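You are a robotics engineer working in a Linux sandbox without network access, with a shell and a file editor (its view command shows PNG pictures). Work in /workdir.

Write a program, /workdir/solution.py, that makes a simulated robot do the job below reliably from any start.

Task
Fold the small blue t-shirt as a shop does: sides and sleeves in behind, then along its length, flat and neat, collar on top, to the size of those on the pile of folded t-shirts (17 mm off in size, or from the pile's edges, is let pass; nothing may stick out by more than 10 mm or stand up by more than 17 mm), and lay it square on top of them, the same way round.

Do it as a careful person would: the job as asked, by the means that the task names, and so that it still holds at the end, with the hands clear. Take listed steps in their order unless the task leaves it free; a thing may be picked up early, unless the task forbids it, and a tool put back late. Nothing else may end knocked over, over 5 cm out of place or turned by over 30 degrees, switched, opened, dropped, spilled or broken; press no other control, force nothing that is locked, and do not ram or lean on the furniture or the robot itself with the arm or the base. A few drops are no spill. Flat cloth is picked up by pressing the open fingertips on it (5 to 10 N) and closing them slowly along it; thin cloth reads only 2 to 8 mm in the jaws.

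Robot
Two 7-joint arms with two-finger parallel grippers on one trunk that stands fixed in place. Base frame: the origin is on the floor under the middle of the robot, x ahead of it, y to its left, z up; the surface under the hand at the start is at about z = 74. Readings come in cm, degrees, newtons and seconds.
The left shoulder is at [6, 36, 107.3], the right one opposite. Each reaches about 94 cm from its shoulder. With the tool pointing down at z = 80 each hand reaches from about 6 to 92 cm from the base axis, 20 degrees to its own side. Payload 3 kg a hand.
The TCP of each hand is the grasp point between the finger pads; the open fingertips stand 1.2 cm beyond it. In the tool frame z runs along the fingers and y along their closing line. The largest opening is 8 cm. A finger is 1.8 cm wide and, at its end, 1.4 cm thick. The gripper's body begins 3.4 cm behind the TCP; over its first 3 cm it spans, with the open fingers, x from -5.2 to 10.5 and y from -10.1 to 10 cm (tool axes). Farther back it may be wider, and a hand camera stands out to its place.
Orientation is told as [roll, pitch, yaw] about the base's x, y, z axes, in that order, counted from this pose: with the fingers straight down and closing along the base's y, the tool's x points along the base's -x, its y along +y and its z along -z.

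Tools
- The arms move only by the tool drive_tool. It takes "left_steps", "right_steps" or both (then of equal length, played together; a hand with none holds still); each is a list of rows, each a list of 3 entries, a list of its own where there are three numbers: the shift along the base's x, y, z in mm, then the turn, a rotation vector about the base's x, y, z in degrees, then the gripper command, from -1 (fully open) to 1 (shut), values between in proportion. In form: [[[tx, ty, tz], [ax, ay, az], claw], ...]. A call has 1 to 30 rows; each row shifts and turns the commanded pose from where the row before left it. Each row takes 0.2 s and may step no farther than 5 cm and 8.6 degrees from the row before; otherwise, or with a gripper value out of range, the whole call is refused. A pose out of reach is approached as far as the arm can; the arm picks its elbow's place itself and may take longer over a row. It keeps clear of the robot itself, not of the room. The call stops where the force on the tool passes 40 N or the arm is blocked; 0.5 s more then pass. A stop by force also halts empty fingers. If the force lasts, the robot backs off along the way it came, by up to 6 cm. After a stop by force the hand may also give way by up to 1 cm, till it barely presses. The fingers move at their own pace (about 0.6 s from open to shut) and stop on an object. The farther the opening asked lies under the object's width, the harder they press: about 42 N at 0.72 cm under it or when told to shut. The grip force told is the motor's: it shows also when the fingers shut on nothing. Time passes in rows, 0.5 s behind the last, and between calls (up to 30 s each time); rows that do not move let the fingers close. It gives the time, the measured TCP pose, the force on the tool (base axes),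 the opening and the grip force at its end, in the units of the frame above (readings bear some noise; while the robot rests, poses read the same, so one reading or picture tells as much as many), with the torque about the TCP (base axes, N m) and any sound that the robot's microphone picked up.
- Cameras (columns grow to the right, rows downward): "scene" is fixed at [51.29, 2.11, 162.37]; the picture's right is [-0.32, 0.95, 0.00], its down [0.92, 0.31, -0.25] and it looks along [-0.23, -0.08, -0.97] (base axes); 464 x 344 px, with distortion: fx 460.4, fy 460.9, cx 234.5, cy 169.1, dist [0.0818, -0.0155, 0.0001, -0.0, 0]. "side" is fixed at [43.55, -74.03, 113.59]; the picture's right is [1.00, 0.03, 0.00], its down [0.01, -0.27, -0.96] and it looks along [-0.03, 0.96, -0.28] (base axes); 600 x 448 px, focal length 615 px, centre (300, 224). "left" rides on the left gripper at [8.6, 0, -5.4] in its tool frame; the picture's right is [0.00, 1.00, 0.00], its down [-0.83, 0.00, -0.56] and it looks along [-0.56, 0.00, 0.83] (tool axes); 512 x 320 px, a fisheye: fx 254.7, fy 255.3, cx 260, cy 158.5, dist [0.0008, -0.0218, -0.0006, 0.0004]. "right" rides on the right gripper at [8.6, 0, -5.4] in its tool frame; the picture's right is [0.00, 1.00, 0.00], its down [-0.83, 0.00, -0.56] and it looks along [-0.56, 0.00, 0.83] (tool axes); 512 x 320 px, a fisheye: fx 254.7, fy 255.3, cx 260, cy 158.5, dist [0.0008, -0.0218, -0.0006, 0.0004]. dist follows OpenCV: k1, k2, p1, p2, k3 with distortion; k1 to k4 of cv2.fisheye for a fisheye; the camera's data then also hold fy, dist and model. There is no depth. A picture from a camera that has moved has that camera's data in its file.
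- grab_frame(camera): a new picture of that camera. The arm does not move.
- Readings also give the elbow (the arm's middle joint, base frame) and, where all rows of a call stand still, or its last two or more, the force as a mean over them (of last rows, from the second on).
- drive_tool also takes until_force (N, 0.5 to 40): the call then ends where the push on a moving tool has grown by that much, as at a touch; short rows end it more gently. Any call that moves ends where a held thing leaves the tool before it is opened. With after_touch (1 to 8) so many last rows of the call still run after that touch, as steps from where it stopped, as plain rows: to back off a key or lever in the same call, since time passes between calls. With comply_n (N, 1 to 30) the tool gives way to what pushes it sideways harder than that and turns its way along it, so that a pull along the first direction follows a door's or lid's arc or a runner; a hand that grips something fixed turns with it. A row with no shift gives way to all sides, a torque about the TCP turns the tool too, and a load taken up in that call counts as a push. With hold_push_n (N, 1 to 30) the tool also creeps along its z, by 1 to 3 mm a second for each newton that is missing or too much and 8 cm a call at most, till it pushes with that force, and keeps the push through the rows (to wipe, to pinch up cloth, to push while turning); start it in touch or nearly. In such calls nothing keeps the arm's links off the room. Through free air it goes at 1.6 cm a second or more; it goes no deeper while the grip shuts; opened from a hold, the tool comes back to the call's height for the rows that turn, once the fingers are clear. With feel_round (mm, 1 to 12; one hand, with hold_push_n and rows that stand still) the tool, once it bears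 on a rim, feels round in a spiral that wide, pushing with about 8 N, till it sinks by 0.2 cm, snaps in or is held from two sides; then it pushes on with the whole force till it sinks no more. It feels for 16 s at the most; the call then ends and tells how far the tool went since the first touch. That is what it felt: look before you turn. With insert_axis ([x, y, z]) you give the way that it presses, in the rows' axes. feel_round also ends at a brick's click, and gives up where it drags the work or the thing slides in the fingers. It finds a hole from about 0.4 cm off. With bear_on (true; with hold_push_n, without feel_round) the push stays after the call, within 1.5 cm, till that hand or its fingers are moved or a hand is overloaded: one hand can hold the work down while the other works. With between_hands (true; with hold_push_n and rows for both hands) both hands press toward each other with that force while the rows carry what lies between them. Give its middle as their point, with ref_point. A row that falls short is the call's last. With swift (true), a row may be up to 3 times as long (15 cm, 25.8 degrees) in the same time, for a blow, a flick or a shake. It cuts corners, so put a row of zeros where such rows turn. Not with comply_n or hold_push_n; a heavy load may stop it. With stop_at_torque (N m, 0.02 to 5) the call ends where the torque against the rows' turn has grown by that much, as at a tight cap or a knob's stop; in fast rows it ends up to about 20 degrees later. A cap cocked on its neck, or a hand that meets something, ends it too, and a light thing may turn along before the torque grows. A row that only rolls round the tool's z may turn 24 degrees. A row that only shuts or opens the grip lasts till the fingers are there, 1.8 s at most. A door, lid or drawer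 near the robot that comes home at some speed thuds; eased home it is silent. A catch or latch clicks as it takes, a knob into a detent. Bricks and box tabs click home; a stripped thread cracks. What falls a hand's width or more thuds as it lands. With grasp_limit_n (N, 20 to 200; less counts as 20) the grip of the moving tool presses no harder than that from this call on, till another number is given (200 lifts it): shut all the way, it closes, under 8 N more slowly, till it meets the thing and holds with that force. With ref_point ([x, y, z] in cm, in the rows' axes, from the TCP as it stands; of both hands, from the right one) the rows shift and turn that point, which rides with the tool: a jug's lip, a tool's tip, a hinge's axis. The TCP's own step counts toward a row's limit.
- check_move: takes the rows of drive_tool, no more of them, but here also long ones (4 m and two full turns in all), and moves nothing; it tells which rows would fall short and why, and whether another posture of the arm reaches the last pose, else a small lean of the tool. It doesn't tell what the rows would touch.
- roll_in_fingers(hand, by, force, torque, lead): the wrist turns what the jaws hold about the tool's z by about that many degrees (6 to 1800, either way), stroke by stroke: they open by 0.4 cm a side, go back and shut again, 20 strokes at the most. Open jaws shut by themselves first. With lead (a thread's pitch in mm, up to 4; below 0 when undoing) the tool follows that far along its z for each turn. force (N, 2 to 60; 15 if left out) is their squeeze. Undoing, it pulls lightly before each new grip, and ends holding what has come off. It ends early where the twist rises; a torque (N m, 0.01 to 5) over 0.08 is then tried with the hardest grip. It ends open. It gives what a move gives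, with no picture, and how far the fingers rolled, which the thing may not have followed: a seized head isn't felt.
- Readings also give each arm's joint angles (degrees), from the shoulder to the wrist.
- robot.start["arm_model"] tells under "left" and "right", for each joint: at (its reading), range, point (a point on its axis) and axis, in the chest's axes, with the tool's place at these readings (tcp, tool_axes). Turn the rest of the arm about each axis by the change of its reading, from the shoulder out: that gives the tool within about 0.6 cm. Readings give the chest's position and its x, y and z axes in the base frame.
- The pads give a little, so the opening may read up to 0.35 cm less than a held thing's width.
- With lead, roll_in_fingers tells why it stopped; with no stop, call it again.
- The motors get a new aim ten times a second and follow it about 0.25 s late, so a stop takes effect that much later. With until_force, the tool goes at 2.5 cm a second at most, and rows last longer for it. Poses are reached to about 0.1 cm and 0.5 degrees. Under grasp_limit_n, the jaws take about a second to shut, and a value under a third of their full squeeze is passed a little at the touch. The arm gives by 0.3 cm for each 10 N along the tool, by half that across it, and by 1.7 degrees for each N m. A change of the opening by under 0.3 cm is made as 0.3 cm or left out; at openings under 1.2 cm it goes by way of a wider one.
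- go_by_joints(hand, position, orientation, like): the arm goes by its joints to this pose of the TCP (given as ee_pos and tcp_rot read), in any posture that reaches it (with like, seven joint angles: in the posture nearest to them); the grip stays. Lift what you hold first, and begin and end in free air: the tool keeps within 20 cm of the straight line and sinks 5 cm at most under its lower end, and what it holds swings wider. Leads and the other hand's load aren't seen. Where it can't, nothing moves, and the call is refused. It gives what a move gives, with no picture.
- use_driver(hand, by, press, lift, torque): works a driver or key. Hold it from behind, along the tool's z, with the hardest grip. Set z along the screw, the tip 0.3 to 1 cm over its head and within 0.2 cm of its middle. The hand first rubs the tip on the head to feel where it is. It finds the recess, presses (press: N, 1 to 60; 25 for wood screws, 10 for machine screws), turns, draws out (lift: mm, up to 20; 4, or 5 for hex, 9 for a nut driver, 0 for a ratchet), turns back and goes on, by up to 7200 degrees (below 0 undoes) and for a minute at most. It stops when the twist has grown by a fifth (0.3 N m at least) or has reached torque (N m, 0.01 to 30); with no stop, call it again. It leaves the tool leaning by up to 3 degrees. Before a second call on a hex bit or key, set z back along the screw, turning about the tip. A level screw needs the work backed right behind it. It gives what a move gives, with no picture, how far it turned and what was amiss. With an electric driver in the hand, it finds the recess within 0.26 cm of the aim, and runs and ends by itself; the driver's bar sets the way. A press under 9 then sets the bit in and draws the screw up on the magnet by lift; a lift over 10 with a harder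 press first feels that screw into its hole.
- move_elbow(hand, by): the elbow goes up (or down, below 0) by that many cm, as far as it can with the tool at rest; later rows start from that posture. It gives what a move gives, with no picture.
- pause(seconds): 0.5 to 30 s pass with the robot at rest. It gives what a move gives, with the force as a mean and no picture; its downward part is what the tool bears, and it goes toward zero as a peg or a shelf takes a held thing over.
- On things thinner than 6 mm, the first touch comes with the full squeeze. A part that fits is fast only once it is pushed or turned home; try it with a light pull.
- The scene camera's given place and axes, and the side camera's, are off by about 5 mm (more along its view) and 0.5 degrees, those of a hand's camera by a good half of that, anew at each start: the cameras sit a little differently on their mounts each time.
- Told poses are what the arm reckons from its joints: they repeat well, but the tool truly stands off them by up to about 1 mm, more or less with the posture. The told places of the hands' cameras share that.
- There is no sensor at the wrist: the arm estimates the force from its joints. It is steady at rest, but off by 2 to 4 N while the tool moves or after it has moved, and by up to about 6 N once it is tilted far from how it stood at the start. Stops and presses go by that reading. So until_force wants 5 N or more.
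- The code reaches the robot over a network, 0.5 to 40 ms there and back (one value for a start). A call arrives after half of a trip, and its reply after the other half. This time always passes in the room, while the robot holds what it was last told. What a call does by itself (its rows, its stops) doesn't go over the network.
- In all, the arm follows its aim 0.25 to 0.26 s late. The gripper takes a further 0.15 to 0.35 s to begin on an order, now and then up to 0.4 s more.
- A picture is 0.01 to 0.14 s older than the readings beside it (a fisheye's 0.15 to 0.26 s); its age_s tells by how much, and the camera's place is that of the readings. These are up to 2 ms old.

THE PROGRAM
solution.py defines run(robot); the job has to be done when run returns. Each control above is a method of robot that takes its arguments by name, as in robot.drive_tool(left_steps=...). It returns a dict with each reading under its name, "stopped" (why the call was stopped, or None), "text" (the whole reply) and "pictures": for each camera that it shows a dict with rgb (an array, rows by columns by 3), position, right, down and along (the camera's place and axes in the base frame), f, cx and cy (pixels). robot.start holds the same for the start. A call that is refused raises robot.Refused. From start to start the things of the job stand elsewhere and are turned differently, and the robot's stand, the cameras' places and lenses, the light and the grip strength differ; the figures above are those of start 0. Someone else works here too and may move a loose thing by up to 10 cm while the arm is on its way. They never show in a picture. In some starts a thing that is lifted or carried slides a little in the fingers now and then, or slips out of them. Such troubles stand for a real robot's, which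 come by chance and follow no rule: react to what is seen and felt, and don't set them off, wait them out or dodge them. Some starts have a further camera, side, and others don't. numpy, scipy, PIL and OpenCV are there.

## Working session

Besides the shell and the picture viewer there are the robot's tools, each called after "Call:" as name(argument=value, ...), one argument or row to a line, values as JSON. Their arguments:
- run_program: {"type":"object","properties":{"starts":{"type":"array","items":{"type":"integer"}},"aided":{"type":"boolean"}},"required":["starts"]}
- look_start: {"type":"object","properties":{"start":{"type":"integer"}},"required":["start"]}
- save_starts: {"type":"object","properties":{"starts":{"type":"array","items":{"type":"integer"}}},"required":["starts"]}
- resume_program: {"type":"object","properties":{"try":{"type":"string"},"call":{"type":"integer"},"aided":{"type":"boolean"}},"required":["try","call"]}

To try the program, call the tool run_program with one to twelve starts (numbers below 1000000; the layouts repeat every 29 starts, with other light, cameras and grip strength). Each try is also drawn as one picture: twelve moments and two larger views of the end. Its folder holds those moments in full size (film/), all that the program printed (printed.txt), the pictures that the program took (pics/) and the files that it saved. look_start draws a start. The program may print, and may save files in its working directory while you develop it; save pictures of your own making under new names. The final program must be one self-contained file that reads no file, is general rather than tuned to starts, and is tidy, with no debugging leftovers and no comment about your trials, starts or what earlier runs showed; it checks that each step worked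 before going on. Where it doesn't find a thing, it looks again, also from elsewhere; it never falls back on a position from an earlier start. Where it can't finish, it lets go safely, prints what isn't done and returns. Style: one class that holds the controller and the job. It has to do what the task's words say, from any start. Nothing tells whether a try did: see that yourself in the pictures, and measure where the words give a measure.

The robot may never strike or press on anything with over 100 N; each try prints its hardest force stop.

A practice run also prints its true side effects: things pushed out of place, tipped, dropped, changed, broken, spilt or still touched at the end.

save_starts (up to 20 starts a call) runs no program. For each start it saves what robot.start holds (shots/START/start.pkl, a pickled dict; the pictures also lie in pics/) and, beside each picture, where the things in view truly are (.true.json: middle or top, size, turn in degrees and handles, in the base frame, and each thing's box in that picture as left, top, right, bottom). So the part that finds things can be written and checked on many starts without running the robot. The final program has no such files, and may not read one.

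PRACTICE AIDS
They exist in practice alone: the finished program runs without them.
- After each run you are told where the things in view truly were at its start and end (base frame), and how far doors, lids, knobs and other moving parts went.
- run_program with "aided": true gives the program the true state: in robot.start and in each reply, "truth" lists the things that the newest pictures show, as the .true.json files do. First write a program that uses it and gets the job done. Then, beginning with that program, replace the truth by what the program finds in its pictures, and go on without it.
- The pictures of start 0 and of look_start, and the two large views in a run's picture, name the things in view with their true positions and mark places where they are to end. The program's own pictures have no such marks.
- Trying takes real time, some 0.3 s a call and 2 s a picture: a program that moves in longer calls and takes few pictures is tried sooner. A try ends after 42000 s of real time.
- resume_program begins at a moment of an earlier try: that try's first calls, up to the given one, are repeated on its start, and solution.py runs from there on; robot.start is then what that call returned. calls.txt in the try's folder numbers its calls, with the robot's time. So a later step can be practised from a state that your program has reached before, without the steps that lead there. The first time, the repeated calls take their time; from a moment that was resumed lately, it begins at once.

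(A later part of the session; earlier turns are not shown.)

View /tmp/m_scene.png

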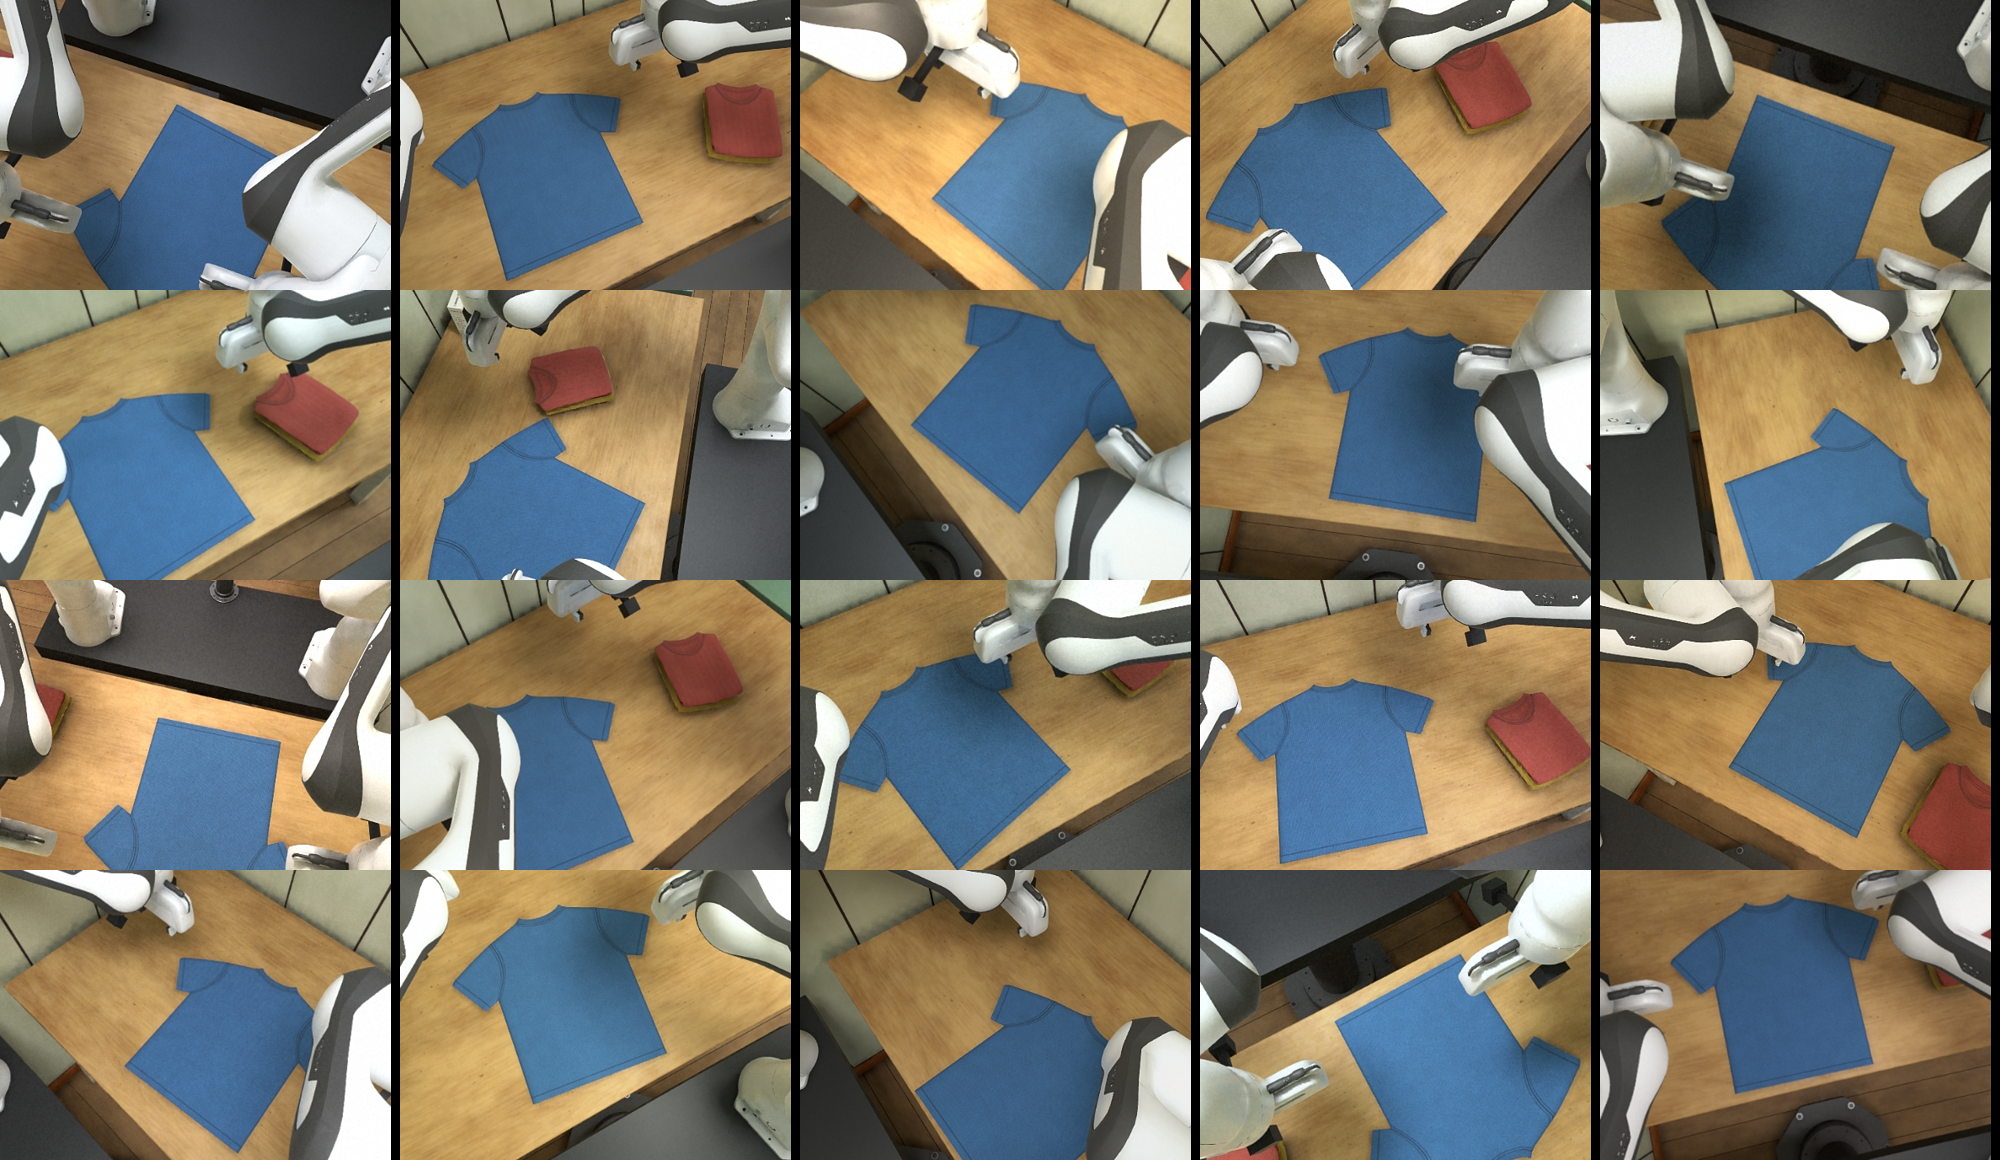

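View /tmp/m_right.png

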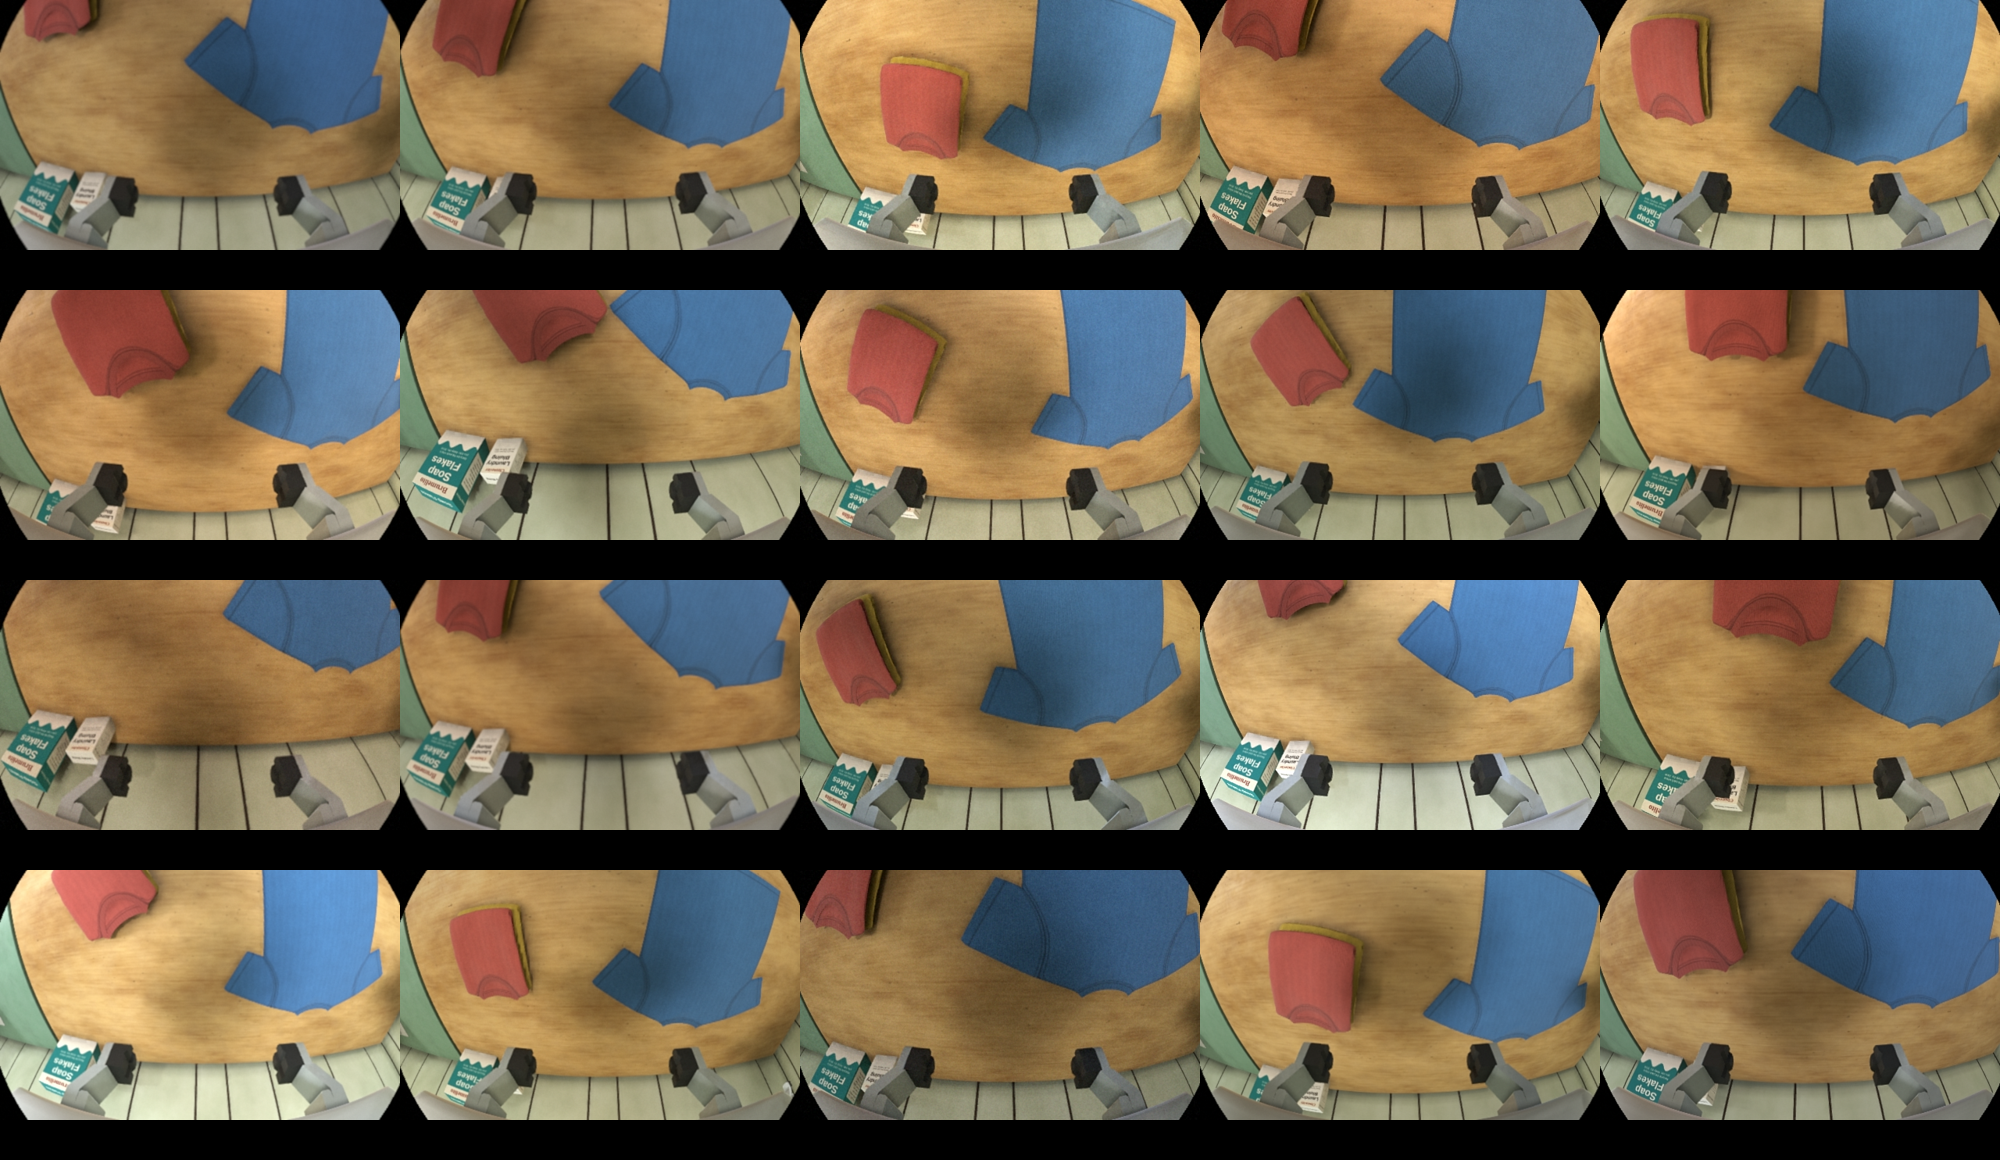

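```bash
mkdir -p /workdir/dev; cd /workdir/dev; cat > cam.py <<'E'
import numpy as np, cv2, json, pickle
def project(cam, P):
    d = P - np.asarray(cam['position'], float)
    x, y, z = d @ np.asarray(cam['right']), d @ np.asarray(cam['down']), d @ np.asarray(cam['along'])
    k = cam.get('dist'); m = cam.get('model')
    if m == 'fisheye':
        r = np.hypot(x, y) + 1e-9; th = np.arctan2(r, z); t2 = th*th
        s = th*(1+t2*(k[0]+t2*(k[1]+t2*(k[2]+t2*k[3]))))/r
        a, b = x*s, y*s; ok = th < 1.08
    else:
        ok = z > 1; z = np.maximum(z, 1); a, b = x/z, y/z
        ok &= a*a+b*b < 0.8
        if k is not None:
            r2 = a*a+b*b; s = 1+r2*(k[0]+r2*(k[1]+r2*k[4]))
            a, b = a*s+2*k[2]*a*b+k[3]*(r2+2*a*a), b*s+k[2]*(r2+2*b*b)+2*k[3]*a*b
    return cam['f']*a+cam['cx'], cam.get('fy', cam['f'])*b+cam['cy'], ok
def ortho(cam, z=74.2, xr=(15,95), yr=(-75,55), res=0.1):
    xs = np.arange(xr[1], xr[0], -res); ys = np.arange(yr[1], yr[0], -res)
    X, Y = np.meshgrid(xs, ys, indexing='ij')
    u, v, ok = project(cam, np.stack([X, Y, np.full_like(X, z)], -1))
    u[~ok] = -10
    return cv2.remap(cam['rgb'], u.astype('f4'), v.astype('f4'), cv2.INTER_CUBIC)
def load(png):
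    c = json.load(open(png[:-4]+'.json')); c['rgb'] = cv2.imread(png)[..., ::-1].copy(); return c
def grid(im, xr, yr, res, step=5):
    im = im.copy()
    for x in range(int(np.ceil(xr[0]/step))*step, int(xr[1])+1, step):
        r = int(round((xr[1]-x)/res)); cv2.line(im, (0, r), (12, r), (255,255,255), 1); cv2.putText(im, str(x), (14, r+4), 0, 0.35, (255,255,255))
        for y in range(int(np.ceil(yr[0]/step))*step, int(yr[1])+1, step):
            cv2.circle(im, (int(round((yr[1]-y)/res)), r), 1, (255,255,255), -1)
    for y in range(int(np.ceil(yr[0]/step))*step, int(yr[1])+1, step):
        c = int(round((yr[1]-y)/res)); cv2.putText(im, str(y), (c-8, 12), 0, 0.35, (255,255,255))
    return im
def save(p, im): cv2.imwrite(p, im[..., ::-1])
E
python3 - <<'E'
from cam import *
c=load('/workdir/shots/1/pics/000_scene.png')
xr,yr=(15,100),(-65,60)
save('/tmp/o.png',grid(ortho(c,74.2,xr,yr,0.1),xr,yr,0.1))
E
```

```text
(no output)
```

View /tmp/o.png

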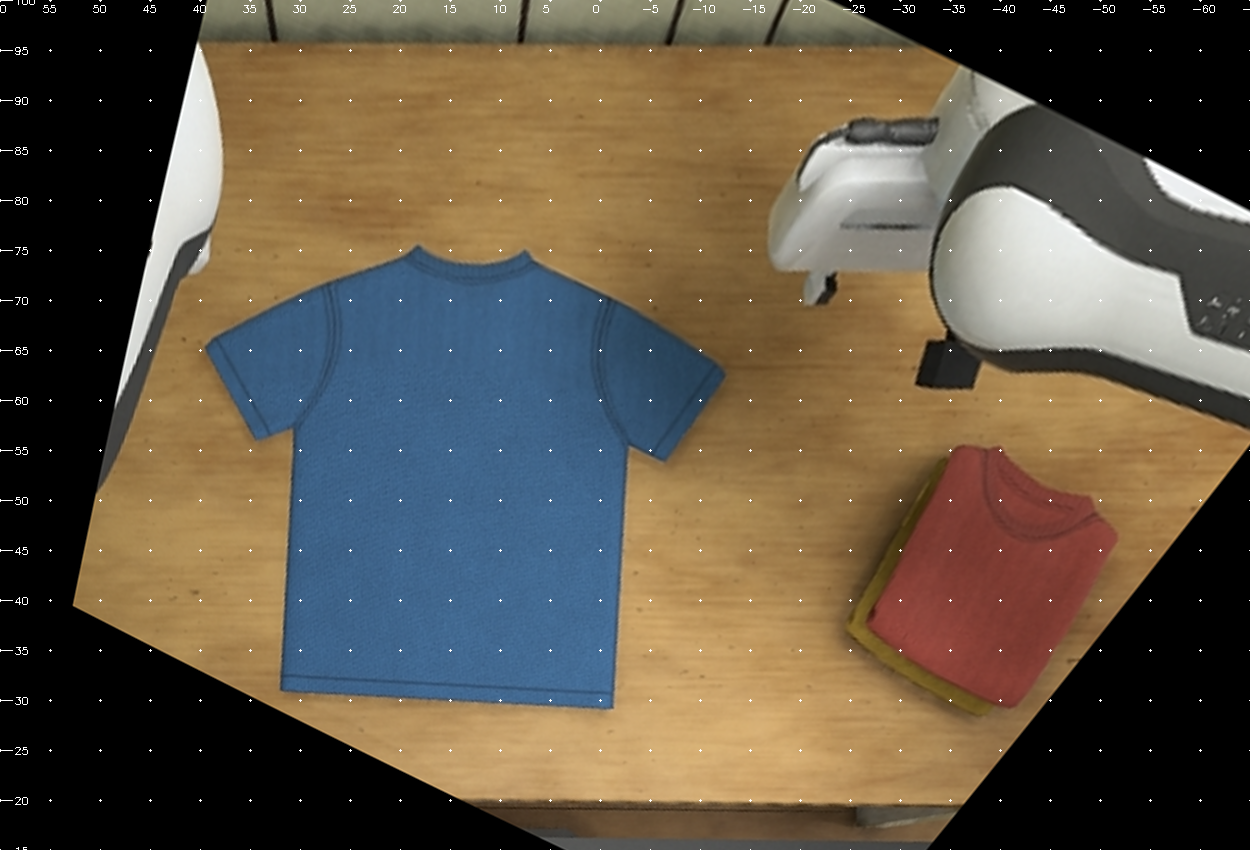

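Call:
save_starts(
  starts=[20,21,22,23,24,25,26,27,28],
)

```text
shots/20: start.pkl, pics/000_scene.true.json, pics/000_right.true.json, pics/000_left.true.json, pics/000_side.true.json
shots/21: start.pkl, pics/000_scene.true.json, pics/000_right.true.json, pics/000_left.true.json, pics/000_side.true.json
shots/22: start.pkl, pics/000_scene.true.json, pics/000_right.true.json, pics/000_left.true.json, pics/000_side.true.json
shots/23: start.pkl, pics/000_scene.true.json, pics/000_right.true.json, pics/000_left.true.json, pics/000_side.true.json
shots/24: start.pkl, pics/000_scene.true.json, pics/000_right.true.json, pics/000_left.true.json, pics/000_side.true.json
shots/25: start.pkl, pics/000_scene.true.json, pics/000_right.true.json, pics/000_left.true.json, pics/000_side.true.json
shots/26: start.pkl, pics/000_scene.true.json, pics/000_right.true.json, pics/000_left.true.json, pics/000_side.true.json
shots/27: start.pkl, pics/000_scene.true.json, pics/000_right.true.json, pics/000_left.true.json, pics/000_side.true.json
shots/28: start.pkl, pics/000_scene.true.json, pics/000_right.true.json, pics/000_left.true.json, pics/000_side.true.json
```

```bash
cd /workdir; python3 - <<'E'
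import json,glob,pickle
import numpy as np
for s in range(20,29):
    th={}
    for f in glob.glob(f'shots/{s}/pics/*.true.json'):
        for t in json.load(open(f))['things']: th[t['name']]=t
    t=th['small blue t-shirt']
    c=np.array(t['own_corners'])[:,:2]; hm=(c[0]+c[1])/2; v=np.array(t['neck'][:2])-hm
    r=th.get('folded red t-shirt',{})
    print(s,t['centre'],'dir %.1f'%np.degrees(np.arctan2(v[1],v[0])),hm,r.get('centre'),r.get('yaw'),r.get('size'),list(th))
E
cat > dev/base.py <<'E'
import numpy as np, cv2, time
from scipy.spatial.transform import Rotation as Rot
H=('left','right')
class B:
    def __init__(s, robot):
        s.r=robot; s.st=robot.start; s.n=0
        s.claw={h:1-s.st[h+'_opening']/4 if s.st[h+'_opening']>0.9 else 1 for h in H}
        s.claw={h:float(np.clip(v,-1,1)) for h,v in s.claw.items()}
    def pos(s,h): return np.array(s.st[h+'_ee_pos'],float)
    def rot(s,h): return Rot.from_euler('xyz',s.st[h+'_tcp_rot'],degrees=True)
    def show(s,tag):
        print(tag,'t=%.1f'%s.st['t'],s.st['stopped'],*['| %s %s %s F%s o%.2f g%.0f'%(h[0],s.st[h+'_ee_pos'],s.st[h+'_tcp_rot'],s.st[h+'_contact_force'],s.st[h+'_opening'],s.st[h+'_grasp_force']) for h in H])
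    def drive(s,rows,**k):
        s.st=s.r.drive_tool(**{h+'_steps':v for h,v in rows.items()},**k)
        for h,v in rows.items(): s.claw[h]=v[-1][2]
        return s.st
    def path(s,paths,step=4.5,turn=8,**k):
        """paths: hand -> list of (pos, Rot or None, opening or None)"""
        cur={h:(s.pos(h),s.rot(h),s.claw[h]) for h in paths}
        rows={h:[] for h in paths}
        for i in range(len(next(iter(paths.values())))):
            d={};n=1
            for h in paths:
                p,R,o=paths[h][i]; p=np.array(p,float); R=cur[h][1] if R is None else R
                c=cur[h][2] if o is None else float(np.clip(1-o/4,-1,1))
                d[h]=(p-cur[h][0],(R*cur[h][1].inv()).as_rotvec(degrees=True),cur[h][2],c)
                n=max(n,int(np.ceil(np.linalg.norm(d[h][0])/step)),int(np.ceil(np.linalg.norm(d[h][1])/turn)))
                cur[h]=(p,R,c)
            for h in paths:
                for j in range(n): rows[h].append([(d[h][0]*10/n).tolist(),(d[h][1]/n).tolist(),d[h][3]])
        N=len(next(iter(rows.values())))
        for i in range(0,N,30):
            s.drive({h:v[i:i+30] for h,v in rows.items()},**k)
            if s.st['stopped']: break
        return s.st
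    def go(s,step=4.5,**t):
        return s.path({h:[v] for h,v in t.items()},step=step)
    def pic(s,c):
        return s.r.grab_frame(camera=c)['pictures'][c]
def E(yaw=0,pitch=0,roll=0): return Rot.from_euler('z',yaw,degrees=True)*Rot.from_euler('xy',[roll,pitch],degrees=True)
def shirt_frame(st):
    t=[t for t in st['truth'] if 'blue' in t['name']][0]
    c=np.array(t['own_corners'])[:,:2]; hm=(c[0]+c[1])/2; v=np.array(t['neck'][:2])-hm
    a=np.arctan2(v[1],v[0]); return hm,a
E
cat > dev/e1.py <<'E'
def run(robot):
    b=B(robot)
    print(robot.start['truth'])
    hm,a=shirt_frame(robot.start)
    u=np.array([np.cos(a),np.sin(a)]); v=np.array([-u[1],u[0]]); A=np.degrees(a)
    P=lambda l,w,z: np.r_[hm+l*u+w*v,z]
    t0=time.time()
    b.go(left=([35,55,110],E(),None),right=(P(4,-14,80),E(A),3)); b.show('above'); print(list(b.st.get('pictures',{})), b.st['text'])
    b.path({'right':[(P(4,-14,76.2),None,None)]}); b.show('near')
    b.drive({'right':[[[0,0,-2],[0,0,0],b.claw['right']]]*12},until_force=6); b.show('touch'); print(b.st['text'])
    b.pic('right')
    c0=b.claw['right']
    b.drive({'right':[[[0,0,0],[0,0,0],c0]]*3+[[[0,0,0],[0,0,0],float(c)] for c in np.linspace(c0,1,10)]+[[[0,0,0],[0,0,0],1]]*3},hold_push_n=7); b.show('pinch'); print(b.st['text'])
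    b.pic('right');b.pic('side')
    b.go(step=2,right=(P(4,-13,80),None,None)); b.show('lift')
    b.pic('right');b.pic('side')
    b.go(step=2,right=(P(4,-7,88),None,None)); b.show('lift')
    b.pic('right');b.pic('side');b.pic('scene')
    b.go(step=2,right=(P(10,0,110),None,None)); b.show('lift')
    b.pic('right');b.pic('side');b.pic('scene')
    print(time.time()-t0)
E
cat dev/base.py dev/e1.py > solution.py
```

```text
20 [47.4, 1.3, 74.2] dir 0.3 [24.25  1.15] [39.1, -43.6, 77.1] -97.0 [18.9, 22.9, 2.1] ['small blue t-shirt', 'folded red t-shirt', 'folded yellow t-shirt', 'box of laundry bluing']
21 [55.3, 4.4, 74.2] dir -13.2 [32.75  9.7 ] [55.3, -45.4, 77.1] -78.0 [18.9, 22.9, 2.1] ['small blue t-shirt', 'folded red t-shirt', 'folded yellow t-shirt']
22 [56.1, 3.0, 74.2] dir -3.8 [33.   4.6] [48.0, -40.6, 77.1] -74.0 [18.9, 22.9, 2.1] ['small blue t-shirt', 'folded red t-shirt', 'folded yellow t-shirt']
23 [46.4, -6.3, 74.2] dir 2.2 [23.25 -7.15] [52.7, -48.4, 77.1] -75.0 [18.9, 22.9, 2.1] ['small blue t-shirt', 'folded red t-shirt', 'folded yellow t-shirt']
24 [43.3, 6.7, 74.2] dir 0.2 [20.15  6.65] [51.4, -38.6, 77.1] -56.0 [18.9, 22.9, 2.1] ['small blue t-shirt', 'folded red t-shirt', 'folded yellow t-shirt']
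25 [53.3, -0.5, 74.2] dir -21.1 [31.7  7.9] [51.5, -50.7, 77.1] -84.0 [18.9, 22.9, 2.1] ['small blue t-shirt', 'folded red t-shirt', 'folded yellow t-shirt']
26 [58.5, 1.0, 74.2] dir -0.8 [35.35  1.3 ] [57.0, -43.8, 77.1] -92.0 [18.9, 22.9, 2.1] ['small blue t-shirt', 'folded red t-shirt', 'folded yellow t-shirt']
27 [59.1, 15.5, 74.2] dir 3.1 [36.   14.25] [61.4, -34.7, 77.1] -88.0 [18.9, 22.9, 2.1] ['small blue t-shirt', 'folded red t-shirt', 'folded yellow t-shirt']
28 [46.8, -0.9, 74.2] dir 6.7 [23.85 -3.65] [45.5, -37.0, 77.1] -91.0 [18.9, 22.9, 2.1] ['small blue t-shirt', 'folded red t-shirt', 'folded yellow t-shirt']
```

Call:
run_program(
  starts=[1],
  aided=true,
)

```text
start 1: the program ran to its end; ended at 21 s after 18 calls; force stops 0; side effects: child tee is still touched; picture: runs/004_start1/film.png
truly, at the start (base frame, cm): small blue t-shirt middle [53.0, 14.8, 74.2], its own corners (two of the hem, then the upper outer ends) [[29.2, -0.9, 74.2], [30.6, 32.4, 74.2], [65.6, 39.5, 74.3], [63.4, -10.9, 74.3]], the middle of its top edge [73.3, 13.9, 74.2], 100% lying open; folded red t-shirt middle [42.2, -36.5, 77.1], turned -119.0 degrees; folded yellow t-shirt middle [42.0, -35.7, 75.0], turned -121.0 degrees
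truly, at the end (base frame, cm): small blue t-shirt middle [45.0, 17.9, 83.9], its own corners (two of the hem, then the upper outer ends) [[36.6, 14.1, 109.4], [33.8, 9.6, 80.7], [57.7, 34.7, 74.2], [36.0, 15.6, 74.9]], the middle of its top edge [55.9, 11.1, 74.2], 37% lying open
 0.0] o8.01 g0 | r [33.23, 1.73, 75.48] [0.1, -0.1, -2.2] F[-0.9, 0.0, 3.0] o3.02 g0
t: 6.1
left_ee_pos: [34.98, 54.95, 110.0]
left_tcp_rot: [0.0, -0.1, 0.1]
left_contact_force: [-0.5, -2.2, 0.0]
left_wrist_torque: [0.09, -0.23, 0.01]
left_opening: 8.01
left_grasp_force: 0.1
left_joint angles: [-16.3, -39.3, -14.7, 149.6, -9.9, 69.0, -24.1]
left_elbow: [-7.9, 34.11, 136.8]
right_ee_pos: [33.23, 1.73, 75.48]
right_tcp_rot: [0.1, -0.1, -2.2]
right_contact_force: [-0.9, 0.0, 3.0]
right_wrist_torque: [-0.03, -0.07, -0.1]
right_opening: 3.02
right_grasp_force: 0.0
right_joint angles: [43.0, 26.9, 8.2, 140.8, -16.7, 13.0, 68.8]
right_elbow: [21.01, -20.4, 131.8]
right joints allow a turn about the tool's z of: [110.0, -310.0]
chest position: [-0.0, -0.01, 107.31]
chest axes: [[1.0, 0.0, 0.0001], [0.0, 1.0, 0.0001], [-0.0001, -0.0001, 1.0]]
stopped in row 6 (right hand): the force on the tool changed by as much as was asked; the commanded pose now lies on the row's line, as far along as the tool got
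pinch t=15.2 None | l [34.98, 54.96, 109.99] [0.0, -0.1, 0.1] F[-0.3, -2.0, -0.2] o8.01 g0 | r [33.24, 1.79, 75.44] [0.3, -0.1, -2.4] F[-0.9, 0.4, 6.9] o0.39 g10
t: 15.2
left_ee_pos: [34.98, 54.96, 109.99]
left_tcp_rot: [0.0, -0.1, 0.1]
left_contact_force: [-0.3, -2.0, -0.2]
left_mean force: [-0.42, -2.04, -0.21]
left_wrist_torque: [0.09, -0.21, 0.01]
left_opening: 8.01
left_grasp_force: 0.1
left_joint angles: [-16.3, -39.3, -14.7, 149.6, -9.9, 69.0, -24.1]
left_elbow: [-7.9, 34.11, 136.8]
right_ee_pos: [33.24, 1.79, 75.44]
right_tcp_rot: [0.3, -0.1, -2.4]
right_contact_force: [-0.9, 0.4, 6.9]
right_mean force: [-1.04, 0.15, 6.83]
right_wrist_torque: [0.0, -0.01, -0.16]
right_opening: 0.39
right_grasp_force: 9.6
right_joint angles: [43.1, 27.0, 8.1, 140.8, -16.7, 12.6, 69.0]
right_elbow: [21.01, -20.39, 131.69]
right joints allow a turn about the tool's z of: [110.0, -310.0]
chest position: [-0.0, 0.0, 107.31]
chest axes: [[1.0, 0.0, 0.0001], [0.0, 1.0, 0.0], [-0.0001, 0.0, 1.0]]
lift t=16.4 None | l [35.0, 54.96, 109.98] [0.0, -0.1, 0.1] F[-0.3, -2.0, 0.0] o8.01 g0 | r [33.31, 2.48, 79.7] [-0.1, 0.1, -2.4] F[-1.7, 0.4, -2.4] o0.36 g8
lift t=18.1 None | l [35.0, 54.96, 109.99] [0.0, -0.1, 0.1] F[-0.2, -2.0, -0.3] o8.01 g0 | r [33.59, 8.59, 88.06] [-0.2, 0.1, -2.4] F[0.0, 0.4, -1.4] o0.36 g8
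lift t=21.1 None | l [34.99, 54.96, 109.99] [0.1, -0.1, 0.1] F[-0.2, -2.0, -0.2] o8.01 g0 | r [39.92, 15.34, 109.93] [-0.2, 0.1, -2.4] F[-0.9, 0.3, -0.9] o0.36 g8
391.777800321579
```

```bash
cd /workdir; ls runs/004_start1 runs/004_start1/*/; cat runs/004_start1/calls.txt; head -c 2500 runs/004_start1/printed.txt
```

```text
runs/004_start1:
calls.txt
film
film.png
pics
printed.txt
solution.py

runs/004_start1/film/:
00_0s.png
01_0s.png
02_6s.png
03_6s.png
04_15s.png
05_15s.png
06_18s.png
07_18s.png
08_21s.png
09_21s.png
10_21s.png
11_21s.png

runs/004_start1/pics/:
000_left.json
000_left.png
000_right.json
000_right.png
000_scene.json
000_scene.png
000_side.json
000_side.png
005_right.json
005_right.png
008_right.json
008_right.png
009_side.json
009_side.png
011_right.json
011_right.png
012_side.json
012_side.png
014_right.json
014_right.png
015_side.json
015_side.png
016_scene.json
016_scene.png
018_right.json
018_right.png
019_side.json
019_side.png
020_scene.json
020_scene.png
1 2.9 s drive_tool
2 4.4 s drive_tool
3 6.1 s drive_tool
4 6.1 s grab_frame
5 15.2 s drive_tool
6 15.2 s grab_frame
7 15.2 s grab_frame
8 16.4 s drive_tool
9 16.4 s grab_frame
10 16.4 s grab_frame
11 18.1 s drive_tool
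12 18.1 s grab_frame
13 18.1 s grab_frame
14 18.2 s grab_frame
15 21.1 s drive_tool
16 21.1 s grab_frame
17 21.1 s grab_frame
18 21.1 s grab_frame
[{'name': 'small blue t-shirt', 'centre': [53.0, 14.8, 74.2], 'corners': [[63.4, -10.9, 74.3], [65.6, 39.5, 74.3], [30.6, 32.4, 74.2], [29.2, -0.9, 74.2]], 'top_z': 74.8, 'own_corners': [[29.2, -0.9, 74.2], [30.6, 32.4, 74.2], [65.6, 39.5, 74.3], [63.4, -10.9, 74.3]], 'lies_open': 1.0, 'neck': [73.3, 13.9, 74.2]}, {'name': 'folded red t-shirt', 'centre': [42.2, -36.5, 77.1], 'size': [18.9, 22.9, 2.1], 'yaw': -119.0, 'tilt': 0, 'foot_top_z': [76.1, 78.2]}, {'name': 'folded yellow t-shirt', 'centre': [42.0, -35.7, 75.0], 'size': [18.9, 22.9, 2.1], 'yaw': -121.0, 'tilt': 0, 'foot_top_z': [73.8, 76.2]}]
above t=2.9 None | l [34.99, 54.96, 109.99] [0.0, -0.1, 0.1] F[0.2, -2.3, 1.1] o8.01 g0 | r [33.41, 1.5, 80.04] [0.0, -0.1, -2.2] F[-0.7, -0.2, -0.6] o3.02 g0
[] t: 2.9
left_ee_pos: [34.99, 54.96, 109.99]
left_tcp_rot: [0.0, -0.1, 0.1]
left_contact_force: [0.2, -2.3, 1.1]
left_wrist_torque: [0.3, 0.1, -0.03]
left_opening: 8.01
left_grasp_force: 0.1
left_joint angles: [-16.3, -39.3, -14.7, 149.6, -9.9, 69.0, -24.1]
left_elbow: [-7.9, 34.11, 136.8]
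right_ee_pos: [33.41, 1.5, 80.04]
right_tcp_rot: [0.0, -0.1, -2.2]
right_contact_force: [-0.7, -0.2, -0.6]
right_wrist_torque: [0.01, -0.02, -0.16]
right_opening: 3.02
right_grasp_force: 0.2
right_joint angles: [39.2, 19.1, 12.5, 143.1, -12.9, 18.6, 65.5]
right_elbow: [18.81, -23.3, 134.5]
left joints allow a turn about the tool's z of: [230.0, -210.0]
right joints allow a turn about the tool's z of: [110.0, -310.0]
chest position: [0.01, 0.0, 107.31]
chest axes: [[1.0, 0.0, 0.0], [0.0, 1.0, 0.0], [0.0, 0.0, 1.0]]
near t=4.4 None | l [34.98, 54.97, 109.99] [0.0, -0.1, 0.1] F[-0.3, -1.9, 0.2] o8.01 g0 | r [33.22, 1.67, 76.18] [0.0, -0.1, -2.2] F[-1.6, 0.9, -1.8] o3.02 g0
touch t=6.1 stopped in row 6 (right hand): the force on the tool changed by as much as was asked; the commanded pose now lies on the row's line, as far along as the tool got | l [34.98, 54.95, 110.0] [0.0, -0.1, 0.1] F[-0.5, -2.2, 0.0] o8.01 g0 | r [33.23, 1.73, 75.48] [0.1, -0.1, -2.2] F[-0.9, 0.0, 3.0] o3.02 g0
t: 6.1
left_ee_pos: [34.98, 54.95, 110.0]
left_tcp_rot: [0.0, -0.1, 0.1]
left_contact_force: [-0.5, -2.2, 0.0]
left_wrist_torque: [0.09, -0.23, 0.01]
left_opening: 8.01
left_grasp_force: 0.1
left_joint angles: [-16.3, -39.3, -14.7, 149.6, -9.9, 69.0, -24.1]
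left_elbow: [-7.9, 34.11, 136.8]
right_ee_pos: [33.23, 1.73, 75.48]
right_tcp_rot: [0.1, -0.1, -2.2]
right_contact_force: [-0.9, 0.0, 3.0]
right_wrist_torque: [-0.03, -0.07, -0.1]
right_open
```

View /workdir/runs/004_start1/film.png

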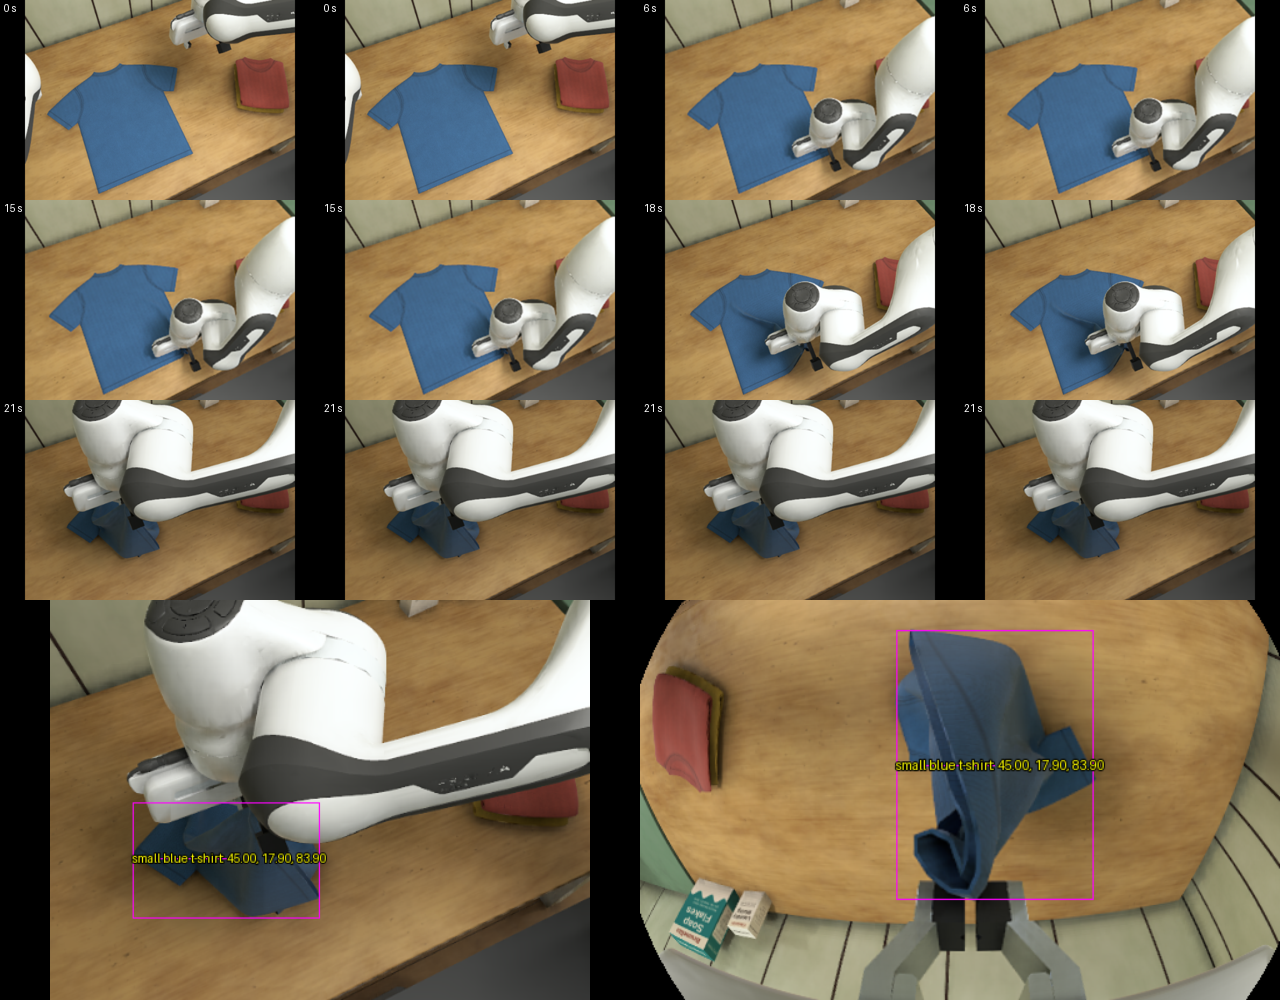

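```bash
cd /workdir; cat > dev/mont.py <<'E'
import sys,glob,os
from PIL import Image, ImageDraw
def mont(files,out='/tmp/m.png',cols=3,w=600):
    ims=[Image.open(f).convert('RGB') for f in files]
    ims=[im.resize((w,int(im.height*w/im.width)),Image.LANCZOS) for im in ims]
    rows=[ims[i:i+cols] for i in range(0,len(ims),cols)]
    W=Image.new('RGB',(cols*w,sum(max(i.height for i in r) for r in rows))); y=0;k=0
    for r in rows:
        for j,im in enumerate(r):
            ImageDraw.Draw(im).text((3,3),os.path.basename(files[k]),fill='yellow');k+=1
            W.paste(im,(j*w,y))
        y+=max(i.height for i in r)
    W.save(out)
if __name__=='__main__':
    mont(sys.argv[3:],cols=int(sys.argv[1]),w=int(sys.argv[2]))
E
cd runs/004_start1/pics; python3 /workdir/dev/mont.py 3 600 005_right.png 008_right.png 011_right.png 009_side.png 012_side.png 015_side.png 014_right.png 019_side.png
```

```text
(no output)
```

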